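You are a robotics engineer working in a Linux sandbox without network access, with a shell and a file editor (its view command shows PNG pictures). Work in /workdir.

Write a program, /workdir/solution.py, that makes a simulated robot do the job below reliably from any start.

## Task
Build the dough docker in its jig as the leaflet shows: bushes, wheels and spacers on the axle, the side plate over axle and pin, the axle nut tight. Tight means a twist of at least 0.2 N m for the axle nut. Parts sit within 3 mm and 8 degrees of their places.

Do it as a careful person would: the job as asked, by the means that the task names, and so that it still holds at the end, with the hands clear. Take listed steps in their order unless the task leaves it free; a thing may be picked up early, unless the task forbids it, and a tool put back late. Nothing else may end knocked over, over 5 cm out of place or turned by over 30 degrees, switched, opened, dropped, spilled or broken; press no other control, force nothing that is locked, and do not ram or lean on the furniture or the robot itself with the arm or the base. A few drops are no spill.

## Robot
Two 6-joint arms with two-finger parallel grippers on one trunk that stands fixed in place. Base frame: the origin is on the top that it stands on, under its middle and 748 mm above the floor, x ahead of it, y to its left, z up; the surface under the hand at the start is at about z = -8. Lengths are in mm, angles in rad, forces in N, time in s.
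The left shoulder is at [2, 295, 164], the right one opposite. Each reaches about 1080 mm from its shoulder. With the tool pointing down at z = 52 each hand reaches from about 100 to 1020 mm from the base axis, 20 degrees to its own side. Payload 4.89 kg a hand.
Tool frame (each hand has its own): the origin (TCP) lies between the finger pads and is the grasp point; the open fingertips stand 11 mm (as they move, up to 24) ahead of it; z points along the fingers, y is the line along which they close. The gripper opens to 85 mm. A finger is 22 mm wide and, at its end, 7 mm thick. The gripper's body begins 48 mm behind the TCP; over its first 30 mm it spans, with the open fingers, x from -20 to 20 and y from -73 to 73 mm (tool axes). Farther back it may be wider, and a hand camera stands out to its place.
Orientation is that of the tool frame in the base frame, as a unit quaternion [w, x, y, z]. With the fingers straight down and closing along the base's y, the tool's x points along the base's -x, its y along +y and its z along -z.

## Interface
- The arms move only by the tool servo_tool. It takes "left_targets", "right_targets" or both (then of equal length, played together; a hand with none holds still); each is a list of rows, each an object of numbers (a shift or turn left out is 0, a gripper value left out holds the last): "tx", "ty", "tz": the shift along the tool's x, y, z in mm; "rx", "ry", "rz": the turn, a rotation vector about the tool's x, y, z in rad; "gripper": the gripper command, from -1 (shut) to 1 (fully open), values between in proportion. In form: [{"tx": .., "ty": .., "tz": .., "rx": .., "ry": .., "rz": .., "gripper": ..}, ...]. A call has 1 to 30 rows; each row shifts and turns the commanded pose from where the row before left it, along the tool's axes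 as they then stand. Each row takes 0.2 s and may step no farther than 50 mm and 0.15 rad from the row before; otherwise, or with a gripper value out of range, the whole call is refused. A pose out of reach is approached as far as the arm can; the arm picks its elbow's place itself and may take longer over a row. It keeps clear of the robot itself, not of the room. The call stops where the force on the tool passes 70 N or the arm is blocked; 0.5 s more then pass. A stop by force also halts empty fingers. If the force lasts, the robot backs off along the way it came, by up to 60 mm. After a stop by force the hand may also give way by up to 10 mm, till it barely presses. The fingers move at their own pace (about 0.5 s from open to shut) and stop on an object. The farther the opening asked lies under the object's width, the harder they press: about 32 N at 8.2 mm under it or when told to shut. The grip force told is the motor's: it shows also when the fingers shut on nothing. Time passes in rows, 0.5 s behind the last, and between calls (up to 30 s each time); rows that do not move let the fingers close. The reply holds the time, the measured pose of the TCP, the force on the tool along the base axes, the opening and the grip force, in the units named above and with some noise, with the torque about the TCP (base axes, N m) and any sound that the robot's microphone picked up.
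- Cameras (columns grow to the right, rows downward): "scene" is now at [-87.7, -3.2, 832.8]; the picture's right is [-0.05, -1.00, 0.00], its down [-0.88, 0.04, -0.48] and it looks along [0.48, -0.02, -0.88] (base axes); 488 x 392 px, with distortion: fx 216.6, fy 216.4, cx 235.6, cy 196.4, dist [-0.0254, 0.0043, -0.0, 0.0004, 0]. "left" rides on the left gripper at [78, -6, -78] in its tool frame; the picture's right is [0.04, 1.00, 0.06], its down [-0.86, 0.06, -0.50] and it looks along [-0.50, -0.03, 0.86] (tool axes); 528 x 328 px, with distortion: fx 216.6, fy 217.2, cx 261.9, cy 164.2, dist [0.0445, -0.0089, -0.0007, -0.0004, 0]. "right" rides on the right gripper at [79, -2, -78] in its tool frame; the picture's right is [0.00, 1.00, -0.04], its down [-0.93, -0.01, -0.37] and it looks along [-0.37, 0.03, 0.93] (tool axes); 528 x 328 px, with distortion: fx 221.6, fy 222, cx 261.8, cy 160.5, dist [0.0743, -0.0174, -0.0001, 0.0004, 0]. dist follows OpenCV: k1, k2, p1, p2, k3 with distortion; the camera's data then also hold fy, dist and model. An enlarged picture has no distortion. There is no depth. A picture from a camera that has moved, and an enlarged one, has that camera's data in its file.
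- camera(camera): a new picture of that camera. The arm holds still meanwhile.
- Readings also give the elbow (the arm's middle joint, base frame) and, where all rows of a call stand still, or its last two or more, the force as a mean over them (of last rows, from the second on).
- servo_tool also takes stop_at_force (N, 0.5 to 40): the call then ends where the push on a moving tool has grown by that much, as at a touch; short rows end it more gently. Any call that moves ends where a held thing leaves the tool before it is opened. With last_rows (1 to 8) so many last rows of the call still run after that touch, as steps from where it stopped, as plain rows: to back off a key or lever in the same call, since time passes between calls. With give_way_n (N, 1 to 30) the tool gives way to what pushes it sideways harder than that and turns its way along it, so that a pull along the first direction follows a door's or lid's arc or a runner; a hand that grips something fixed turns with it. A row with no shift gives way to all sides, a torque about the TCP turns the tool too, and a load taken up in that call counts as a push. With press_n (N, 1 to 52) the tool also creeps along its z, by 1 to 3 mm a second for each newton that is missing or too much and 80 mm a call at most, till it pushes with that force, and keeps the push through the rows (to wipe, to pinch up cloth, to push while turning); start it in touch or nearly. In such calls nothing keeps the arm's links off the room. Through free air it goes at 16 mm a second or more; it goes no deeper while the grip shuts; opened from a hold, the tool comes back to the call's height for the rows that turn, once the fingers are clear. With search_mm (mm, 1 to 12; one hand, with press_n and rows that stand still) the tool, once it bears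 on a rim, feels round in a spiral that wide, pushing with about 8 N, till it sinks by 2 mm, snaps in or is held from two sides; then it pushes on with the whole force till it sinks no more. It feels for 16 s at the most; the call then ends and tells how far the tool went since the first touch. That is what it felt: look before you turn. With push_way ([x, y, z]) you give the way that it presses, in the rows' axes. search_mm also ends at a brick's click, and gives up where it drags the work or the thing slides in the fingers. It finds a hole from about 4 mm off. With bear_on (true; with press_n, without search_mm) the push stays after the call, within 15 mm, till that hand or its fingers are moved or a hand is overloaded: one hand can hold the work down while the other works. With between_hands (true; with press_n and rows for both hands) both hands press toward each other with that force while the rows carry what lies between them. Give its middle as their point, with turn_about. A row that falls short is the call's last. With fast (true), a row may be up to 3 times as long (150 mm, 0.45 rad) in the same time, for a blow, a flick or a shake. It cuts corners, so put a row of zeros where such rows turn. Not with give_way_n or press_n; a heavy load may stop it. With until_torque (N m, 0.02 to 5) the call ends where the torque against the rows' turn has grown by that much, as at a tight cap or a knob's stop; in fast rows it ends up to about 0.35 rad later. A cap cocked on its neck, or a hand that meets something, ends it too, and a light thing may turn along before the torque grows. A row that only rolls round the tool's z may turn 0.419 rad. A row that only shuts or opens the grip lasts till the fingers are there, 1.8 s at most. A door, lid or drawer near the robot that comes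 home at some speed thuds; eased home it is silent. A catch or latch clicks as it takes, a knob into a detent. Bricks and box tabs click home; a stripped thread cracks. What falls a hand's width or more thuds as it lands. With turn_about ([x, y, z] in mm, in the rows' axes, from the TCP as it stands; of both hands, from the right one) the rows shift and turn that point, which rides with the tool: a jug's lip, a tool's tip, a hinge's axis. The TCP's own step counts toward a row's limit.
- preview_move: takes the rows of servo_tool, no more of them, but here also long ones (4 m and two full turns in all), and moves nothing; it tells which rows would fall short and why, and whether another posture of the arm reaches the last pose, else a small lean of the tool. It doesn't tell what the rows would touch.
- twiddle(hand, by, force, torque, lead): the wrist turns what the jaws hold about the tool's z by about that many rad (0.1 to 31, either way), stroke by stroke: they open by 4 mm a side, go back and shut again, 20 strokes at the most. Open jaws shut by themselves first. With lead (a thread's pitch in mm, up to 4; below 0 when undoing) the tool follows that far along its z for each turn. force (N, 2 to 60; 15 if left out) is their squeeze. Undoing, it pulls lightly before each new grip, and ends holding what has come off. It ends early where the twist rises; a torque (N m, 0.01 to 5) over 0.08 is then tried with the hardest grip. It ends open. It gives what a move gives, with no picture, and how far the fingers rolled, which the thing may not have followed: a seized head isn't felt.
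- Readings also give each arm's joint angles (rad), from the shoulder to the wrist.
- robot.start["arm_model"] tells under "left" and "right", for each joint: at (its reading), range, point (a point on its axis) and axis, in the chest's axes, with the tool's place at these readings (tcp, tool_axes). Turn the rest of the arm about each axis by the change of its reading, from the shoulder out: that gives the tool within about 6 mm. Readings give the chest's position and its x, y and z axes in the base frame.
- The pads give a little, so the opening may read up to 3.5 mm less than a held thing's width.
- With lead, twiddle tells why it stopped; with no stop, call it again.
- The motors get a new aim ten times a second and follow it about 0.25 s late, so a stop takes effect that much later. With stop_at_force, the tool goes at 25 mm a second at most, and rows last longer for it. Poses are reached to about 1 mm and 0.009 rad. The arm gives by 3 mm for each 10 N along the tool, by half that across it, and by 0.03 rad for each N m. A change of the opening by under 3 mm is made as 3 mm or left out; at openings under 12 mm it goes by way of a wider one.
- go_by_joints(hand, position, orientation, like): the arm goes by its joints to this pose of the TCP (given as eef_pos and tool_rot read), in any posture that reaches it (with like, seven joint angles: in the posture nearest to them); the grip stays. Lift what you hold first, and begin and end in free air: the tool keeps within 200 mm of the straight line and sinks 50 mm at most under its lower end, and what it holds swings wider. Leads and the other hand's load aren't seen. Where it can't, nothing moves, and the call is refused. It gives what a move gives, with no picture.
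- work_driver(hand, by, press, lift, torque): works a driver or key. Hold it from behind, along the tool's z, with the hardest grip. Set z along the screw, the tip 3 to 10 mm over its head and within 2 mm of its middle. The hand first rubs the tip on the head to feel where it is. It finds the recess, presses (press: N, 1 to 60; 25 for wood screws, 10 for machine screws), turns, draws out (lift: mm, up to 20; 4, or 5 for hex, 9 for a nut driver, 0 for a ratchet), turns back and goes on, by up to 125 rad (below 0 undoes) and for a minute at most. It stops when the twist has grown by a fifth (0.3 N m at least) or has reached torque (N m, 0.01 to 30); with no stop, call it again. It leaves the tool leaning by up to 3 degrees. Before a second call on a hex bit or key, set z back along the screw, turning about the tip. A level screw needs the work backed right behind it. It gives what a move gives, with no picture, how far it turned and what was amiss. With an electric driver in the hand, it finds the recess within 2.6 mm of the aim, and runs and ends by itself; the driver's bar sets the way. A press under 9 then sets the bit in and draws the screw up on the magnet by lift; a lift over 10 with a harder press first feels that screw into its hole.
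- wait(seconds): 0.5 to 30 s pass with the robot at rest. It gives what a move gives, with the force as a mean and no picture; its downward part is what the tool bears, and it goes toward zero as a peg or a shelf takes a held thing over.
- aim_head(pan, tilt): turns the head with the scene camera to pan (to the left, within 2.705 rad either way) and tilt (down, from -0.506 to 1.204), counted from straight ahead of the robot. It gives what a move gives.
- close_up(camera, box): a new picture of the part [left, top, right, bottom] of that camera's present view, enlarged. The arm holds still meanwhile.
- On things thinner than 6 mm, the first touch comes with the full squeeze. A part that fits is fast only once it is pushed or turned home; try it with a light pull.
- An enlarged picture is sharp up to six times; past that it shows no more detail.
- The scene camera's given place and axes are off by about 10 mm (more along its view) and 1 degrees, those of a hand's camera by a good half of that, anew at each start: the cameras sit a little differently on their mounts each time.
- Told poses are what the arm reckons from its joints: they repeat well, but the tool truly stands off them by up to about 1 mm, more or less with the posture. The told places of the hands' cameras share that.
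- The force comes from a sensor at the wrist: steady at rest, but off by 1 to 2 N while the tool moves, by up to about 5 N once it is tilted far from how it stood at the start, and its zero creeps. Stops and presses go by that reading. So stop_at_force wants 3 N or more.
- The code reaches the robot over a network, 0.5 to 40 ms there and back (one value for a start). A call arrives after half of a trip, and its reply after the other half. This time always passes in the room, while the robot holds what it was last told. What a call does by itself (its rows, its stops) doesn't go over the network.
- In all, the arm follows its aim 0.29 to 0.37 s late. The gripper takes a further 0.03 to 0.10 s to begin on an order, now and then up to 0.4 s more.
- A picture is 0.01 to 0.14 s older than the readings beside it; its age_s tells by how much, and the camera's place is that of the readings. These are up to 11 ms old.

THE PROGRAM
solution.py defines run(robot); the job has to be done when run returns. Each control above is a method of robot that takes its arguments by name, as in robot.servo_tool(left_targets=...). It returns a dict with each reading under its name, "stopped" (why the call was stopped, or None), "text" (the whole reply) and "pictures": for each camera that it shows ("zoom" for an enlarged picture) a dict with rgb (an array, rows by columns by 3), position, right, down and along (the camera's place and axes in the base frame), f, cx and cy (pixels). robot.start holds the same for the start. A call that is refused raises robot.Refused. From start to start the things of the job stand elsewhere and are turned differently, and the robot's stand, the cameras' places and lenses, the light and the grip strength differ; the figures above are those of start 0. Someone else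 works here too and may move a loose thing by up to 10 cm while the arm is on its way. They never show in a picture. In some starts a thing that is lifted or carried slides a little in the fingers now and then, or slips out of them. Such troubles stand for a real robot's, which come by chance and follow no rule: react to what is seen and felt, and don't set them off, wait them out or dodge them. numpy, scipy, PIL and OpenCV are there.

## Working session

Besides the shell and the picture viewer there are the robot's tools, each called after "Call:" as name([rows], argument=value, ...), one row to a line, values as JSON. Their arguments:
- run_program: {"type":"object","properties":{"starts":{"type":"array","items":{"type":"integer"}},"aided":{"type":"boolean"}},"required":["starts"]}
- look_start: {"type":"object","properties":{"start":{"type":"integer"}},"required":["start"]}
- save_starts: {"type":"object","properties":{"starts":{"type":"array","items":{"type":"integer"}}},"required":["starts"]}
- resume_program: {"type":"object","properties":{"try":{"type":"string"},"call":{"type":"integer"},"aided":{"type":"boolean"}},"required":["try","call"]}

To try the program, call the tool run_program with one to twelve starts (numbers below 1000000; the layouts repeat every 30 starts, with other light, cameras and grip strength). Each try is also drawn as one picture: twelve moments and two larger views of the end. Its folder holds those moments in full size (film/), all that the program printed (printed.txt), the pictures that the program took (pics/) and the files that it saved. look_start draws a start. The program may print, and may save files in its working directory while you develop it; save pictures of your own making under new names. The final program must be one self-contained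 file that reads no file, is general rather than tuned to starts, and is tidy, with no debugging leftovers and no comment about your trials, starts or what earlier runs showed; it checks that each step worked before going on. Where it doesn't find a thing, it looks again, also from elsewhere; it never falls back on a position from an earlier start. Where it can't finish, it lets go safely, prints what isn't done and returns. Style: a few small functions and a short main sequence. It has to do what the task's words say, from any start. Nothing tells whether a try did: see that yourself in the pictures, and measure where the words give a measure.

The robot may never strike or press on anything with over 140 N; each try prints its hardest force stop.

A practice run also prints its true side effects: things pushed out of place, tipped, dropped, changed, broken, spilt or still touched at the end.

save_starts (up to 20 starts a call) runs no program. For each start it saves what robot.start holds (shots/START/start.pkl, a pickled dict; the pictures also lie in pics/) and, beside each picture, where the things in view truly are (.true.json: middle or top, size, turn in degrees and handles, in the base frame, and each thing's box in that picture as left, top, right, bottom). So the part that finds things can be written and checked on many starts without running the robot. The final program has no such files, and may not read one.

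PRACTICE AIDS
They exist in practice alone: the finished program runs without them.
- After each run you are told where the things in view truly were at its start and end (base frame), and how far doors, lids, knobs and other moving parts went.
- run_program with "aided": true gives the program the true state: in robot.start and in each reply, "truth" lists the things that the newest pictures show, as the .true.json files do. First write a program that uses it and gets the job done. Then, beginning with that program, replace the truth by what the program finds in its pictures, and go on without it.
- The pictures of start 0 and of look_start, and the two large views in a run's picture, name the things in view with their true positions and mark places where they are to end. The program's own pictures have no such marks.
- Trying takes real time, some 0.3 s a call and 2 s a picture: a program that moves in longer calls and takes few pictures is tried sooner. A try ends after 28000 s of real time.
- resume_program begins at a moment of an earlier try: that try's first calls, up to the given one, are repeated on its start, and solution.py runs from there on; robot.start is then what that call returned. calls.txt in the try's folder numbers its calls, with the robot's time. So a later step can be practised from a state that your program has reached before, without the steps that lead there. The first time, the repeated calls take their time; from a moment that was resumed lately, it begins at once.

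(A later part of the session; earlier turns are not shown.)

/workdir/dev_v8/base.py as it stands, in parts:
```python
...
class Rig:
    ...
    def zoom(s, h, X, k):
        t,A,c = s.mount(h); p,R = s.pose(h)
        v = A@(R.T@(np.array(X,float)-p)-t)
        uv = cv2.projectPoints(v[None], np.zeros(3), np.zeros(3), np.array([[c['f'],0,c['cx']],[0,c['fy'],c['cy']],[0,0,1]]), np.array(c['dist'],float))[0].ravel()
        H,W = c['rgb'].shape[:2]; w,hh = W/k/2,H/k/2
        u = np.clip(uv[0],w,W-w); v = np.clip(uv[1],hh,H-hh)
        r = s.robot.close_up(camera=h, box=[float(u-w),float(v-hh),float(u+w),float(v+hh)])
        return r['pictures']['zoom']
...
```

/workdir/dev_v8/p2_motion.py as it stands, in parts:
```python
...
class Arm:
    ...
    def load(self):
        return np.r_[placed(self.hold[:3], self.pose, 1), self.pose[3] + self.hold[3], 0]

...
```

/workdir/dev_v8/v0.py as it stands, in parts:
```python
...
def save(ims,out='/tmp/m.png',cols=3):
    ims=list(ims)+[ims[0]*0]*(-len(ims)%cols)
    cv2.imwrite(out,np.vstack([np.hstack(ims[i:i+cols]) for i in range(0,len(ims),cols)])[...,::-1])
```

View /workdir/runs/043_start84015/film.png

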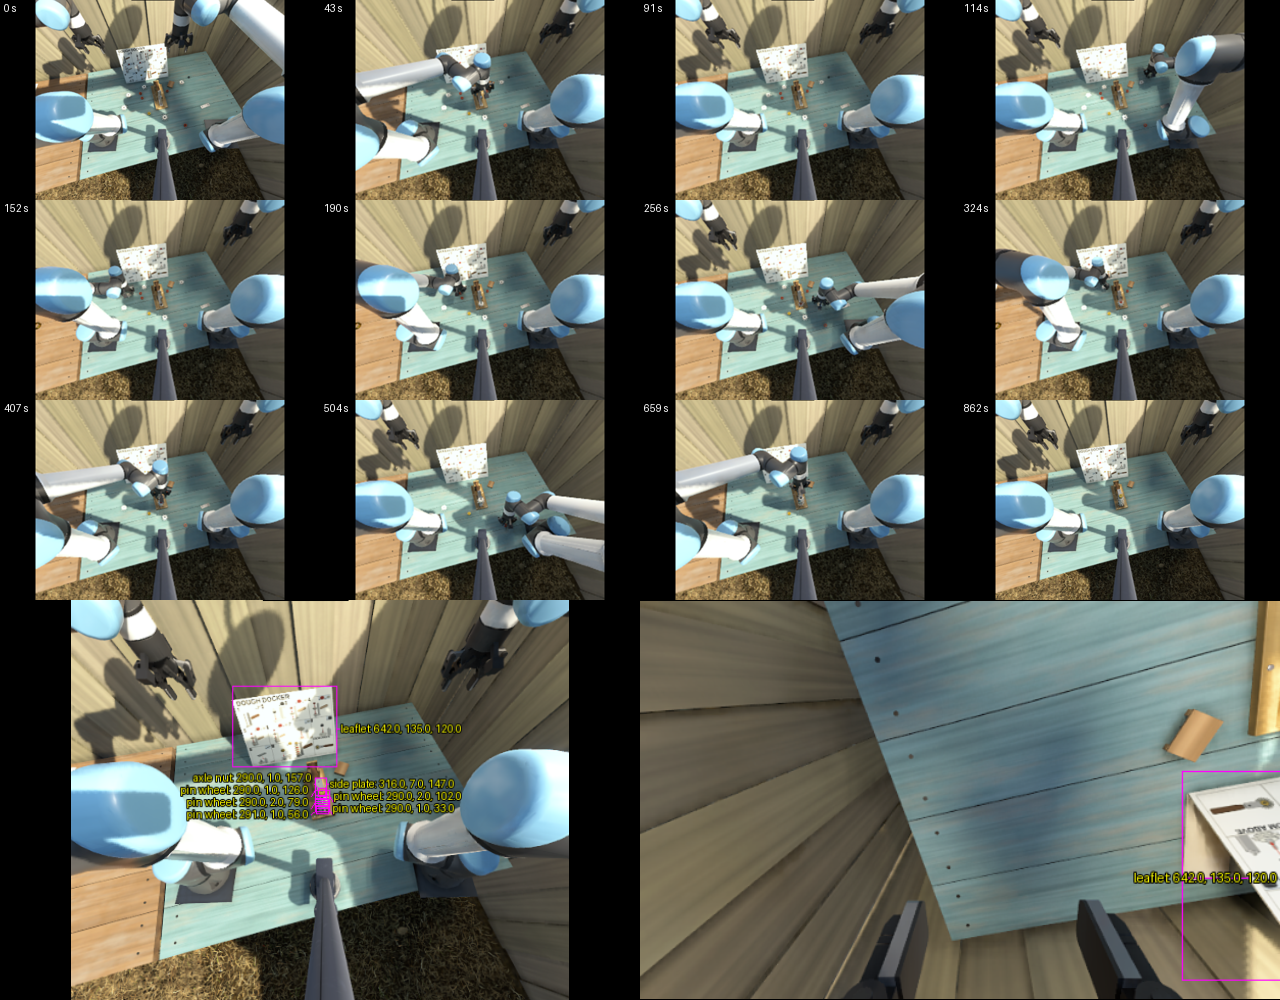

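View /tmp/last_looks.png

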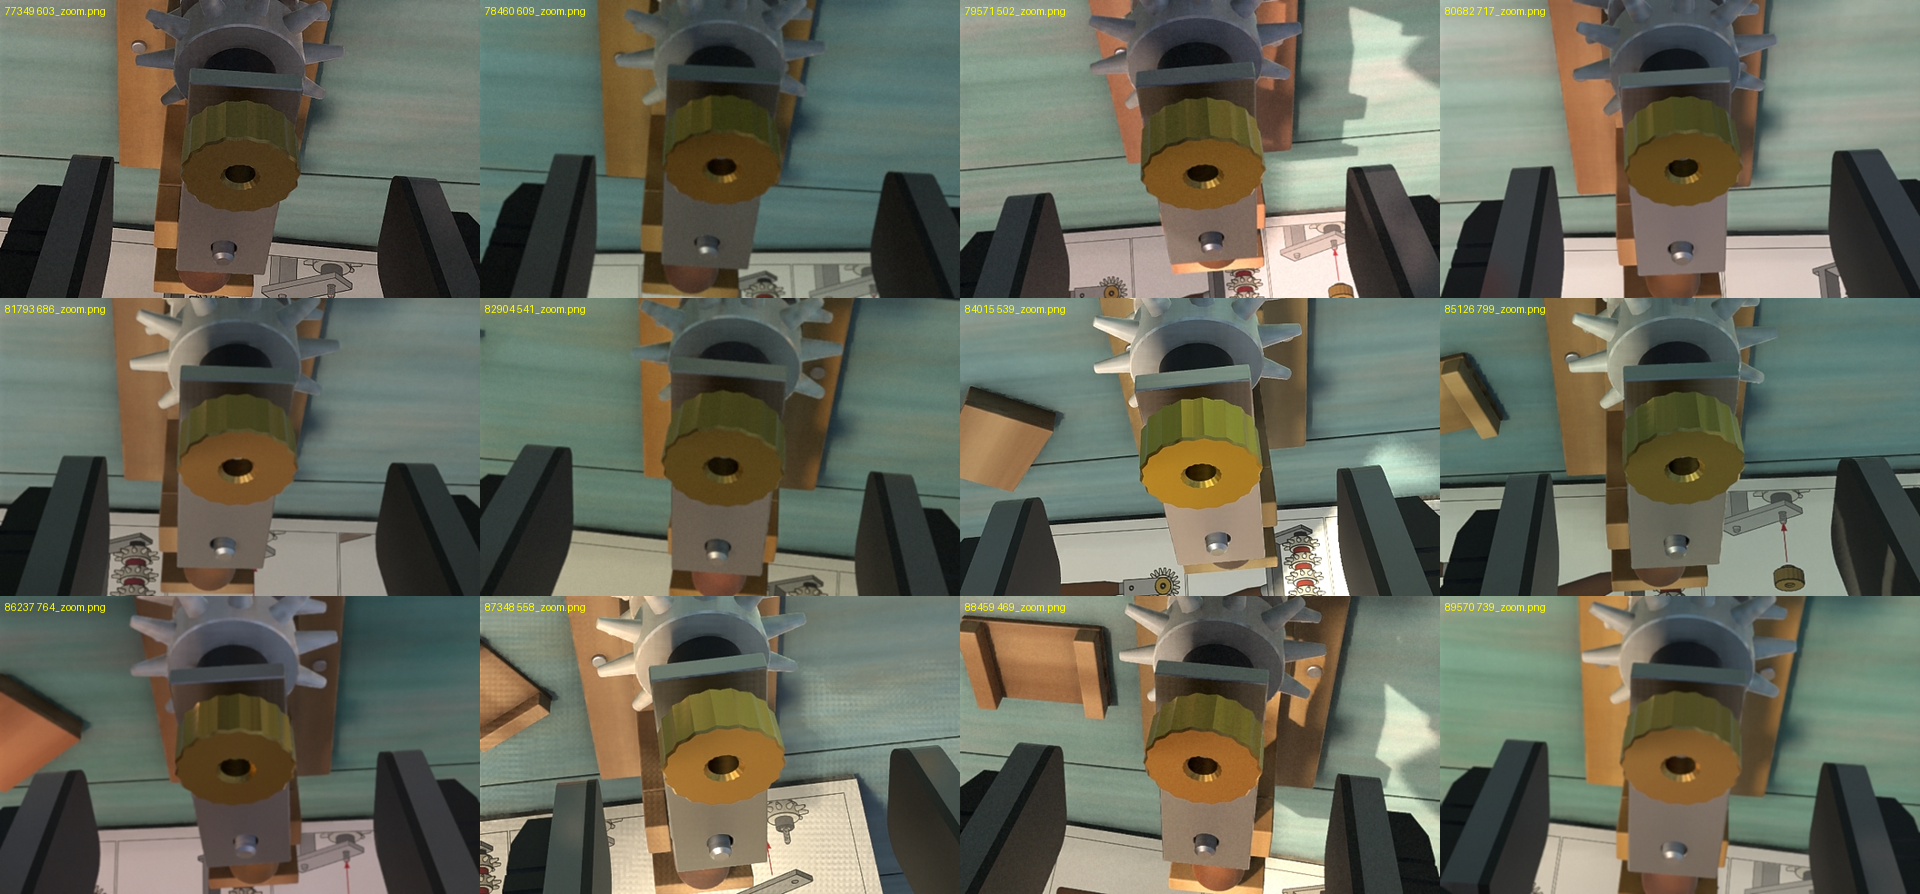

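```bash
cd /workdir && cmp runs/043_start81793/solution.py solution.py && grep -v "servo_tool$\|preview_move$\|close_up$\|twiddle$" runs/043_start81793/calls.txt | head; ls runs/043_start81793/film; ls runs/043_start81793/pics/*.png | wc -l
```

```text
00_0s.png
01_60s.png
02_111s.png
03_144s.png
04_211s.png
05_295s.png
06_414s.png
07_575s.png
08_792s.png
09_928s.png
10_1113s.png
11_1238s.png
204
```

```bash
cd /workdir && python3 - <<'E'
from PIL import Image, ImageDraw
import glob, json, numpy as np, cv2
leaf={77349:(670,-87,138,-104),78460:(617,187,124,-73),79571:(638,57,119,-84),80682:(514,353,125,-78),
81793:(616,-28,141,-106),82904:(575,203,124,-82),84015:(642,135,120,-80),85126:(578,149,126,-78),
86237:(524,-129,131,-105),87348:(643,-15,132,-80),88459:(628,117,124,-84),89570:(629,90,129,-84)}
W,H=490,370
m=Image.new('RGB',(W*4,H*3))
for i,(s,(x,y,z,a)) in enumerate(leaf.items()):
    d=f'runs/043_start{s}/pics'
    js=sorted(glob.glob(d+'/*zoom.json'), key=lambda p:int(p.split('/')[-1].split('_')[0]))
    j=json.load(open(js[1]))
    if i==0: print(j)
    im=np.array(Image.open(js[1][:-4]+'png').convert('RGB'))
    t=np.radians(a+90); R=np.array([[np.cos(t),-np.sin(t),0],[np.sin(t),np.cos(t),0],[0,0,1]])
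    c=np.array([(70,245,155),(70,-245,155),(-110,-245,-155),(-110,245,-155)])@R.T+[x,y,z]
    l=(c-j['position'])@np.array([j['right'],j['down'],j['along']]).T
    px=np.float32([j['cx'],j['cy']]+j['f']*l[:,:2]/l[:,2:])
    w=cv2.warpPerspective(im,cv2.getPerspectiveTransform(px,np.float32([(0,0),(W,0),(W,H),(0,H)])),(W,H),flags=cv2.INTER_CUBIC)
    w=Image.fromarray(w); ImageDraw.Draw(w).text((5,5),str(s),fill=(255,255,0))
    m.paste(w,(W*(i%4),H*(i//4)))
m.save('/tmp/leaflets.png')
E
```

```text
{'position': [-91.9, 12.6, 830.1], 'right': [0.1809, -0.9835, 0.0], 'down': [-0.88, -0.1618, -0.4465], 'along': [0.4391, 0.0808, -0.8948], 'f': 330.8, 'cx': 103.8, 'cy': 307.7, 'age_s': 0.034}
```

View /tmp/leaflets.png

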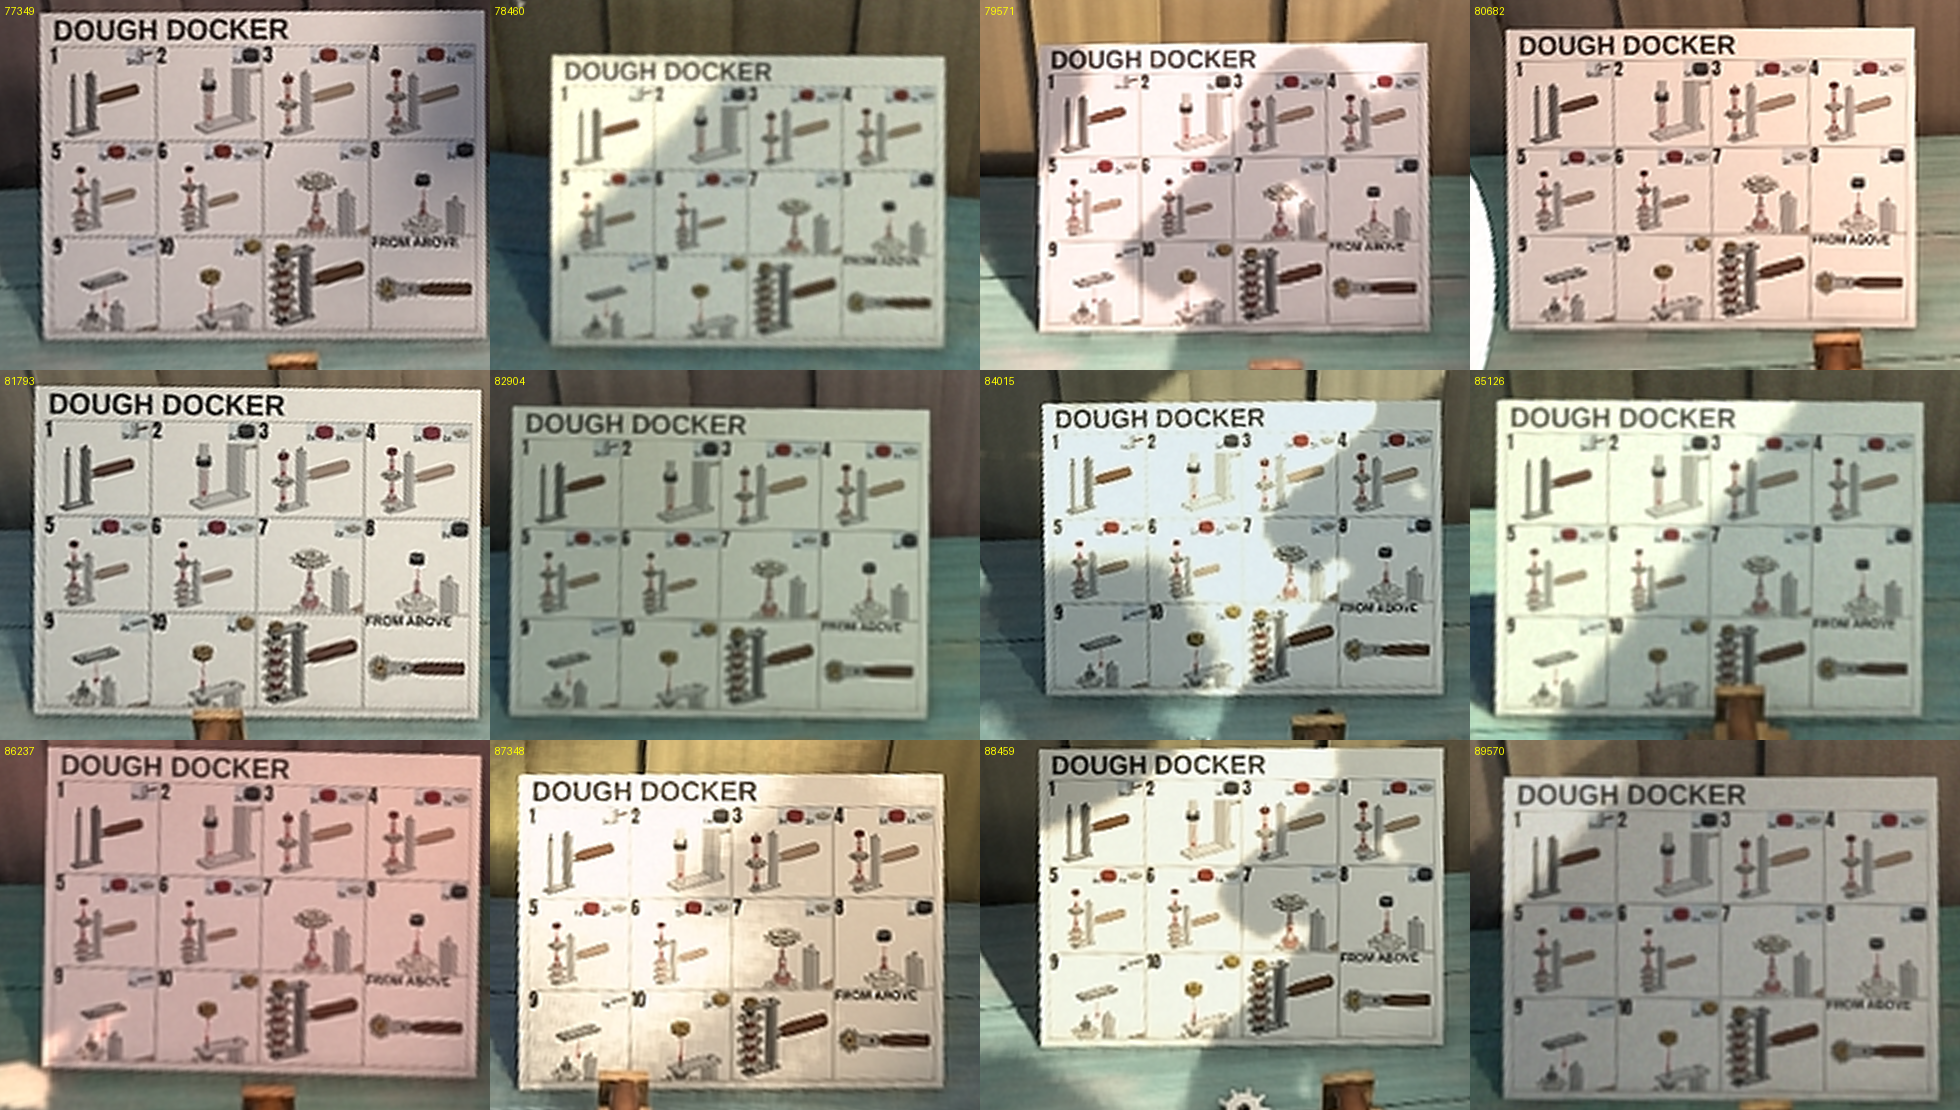

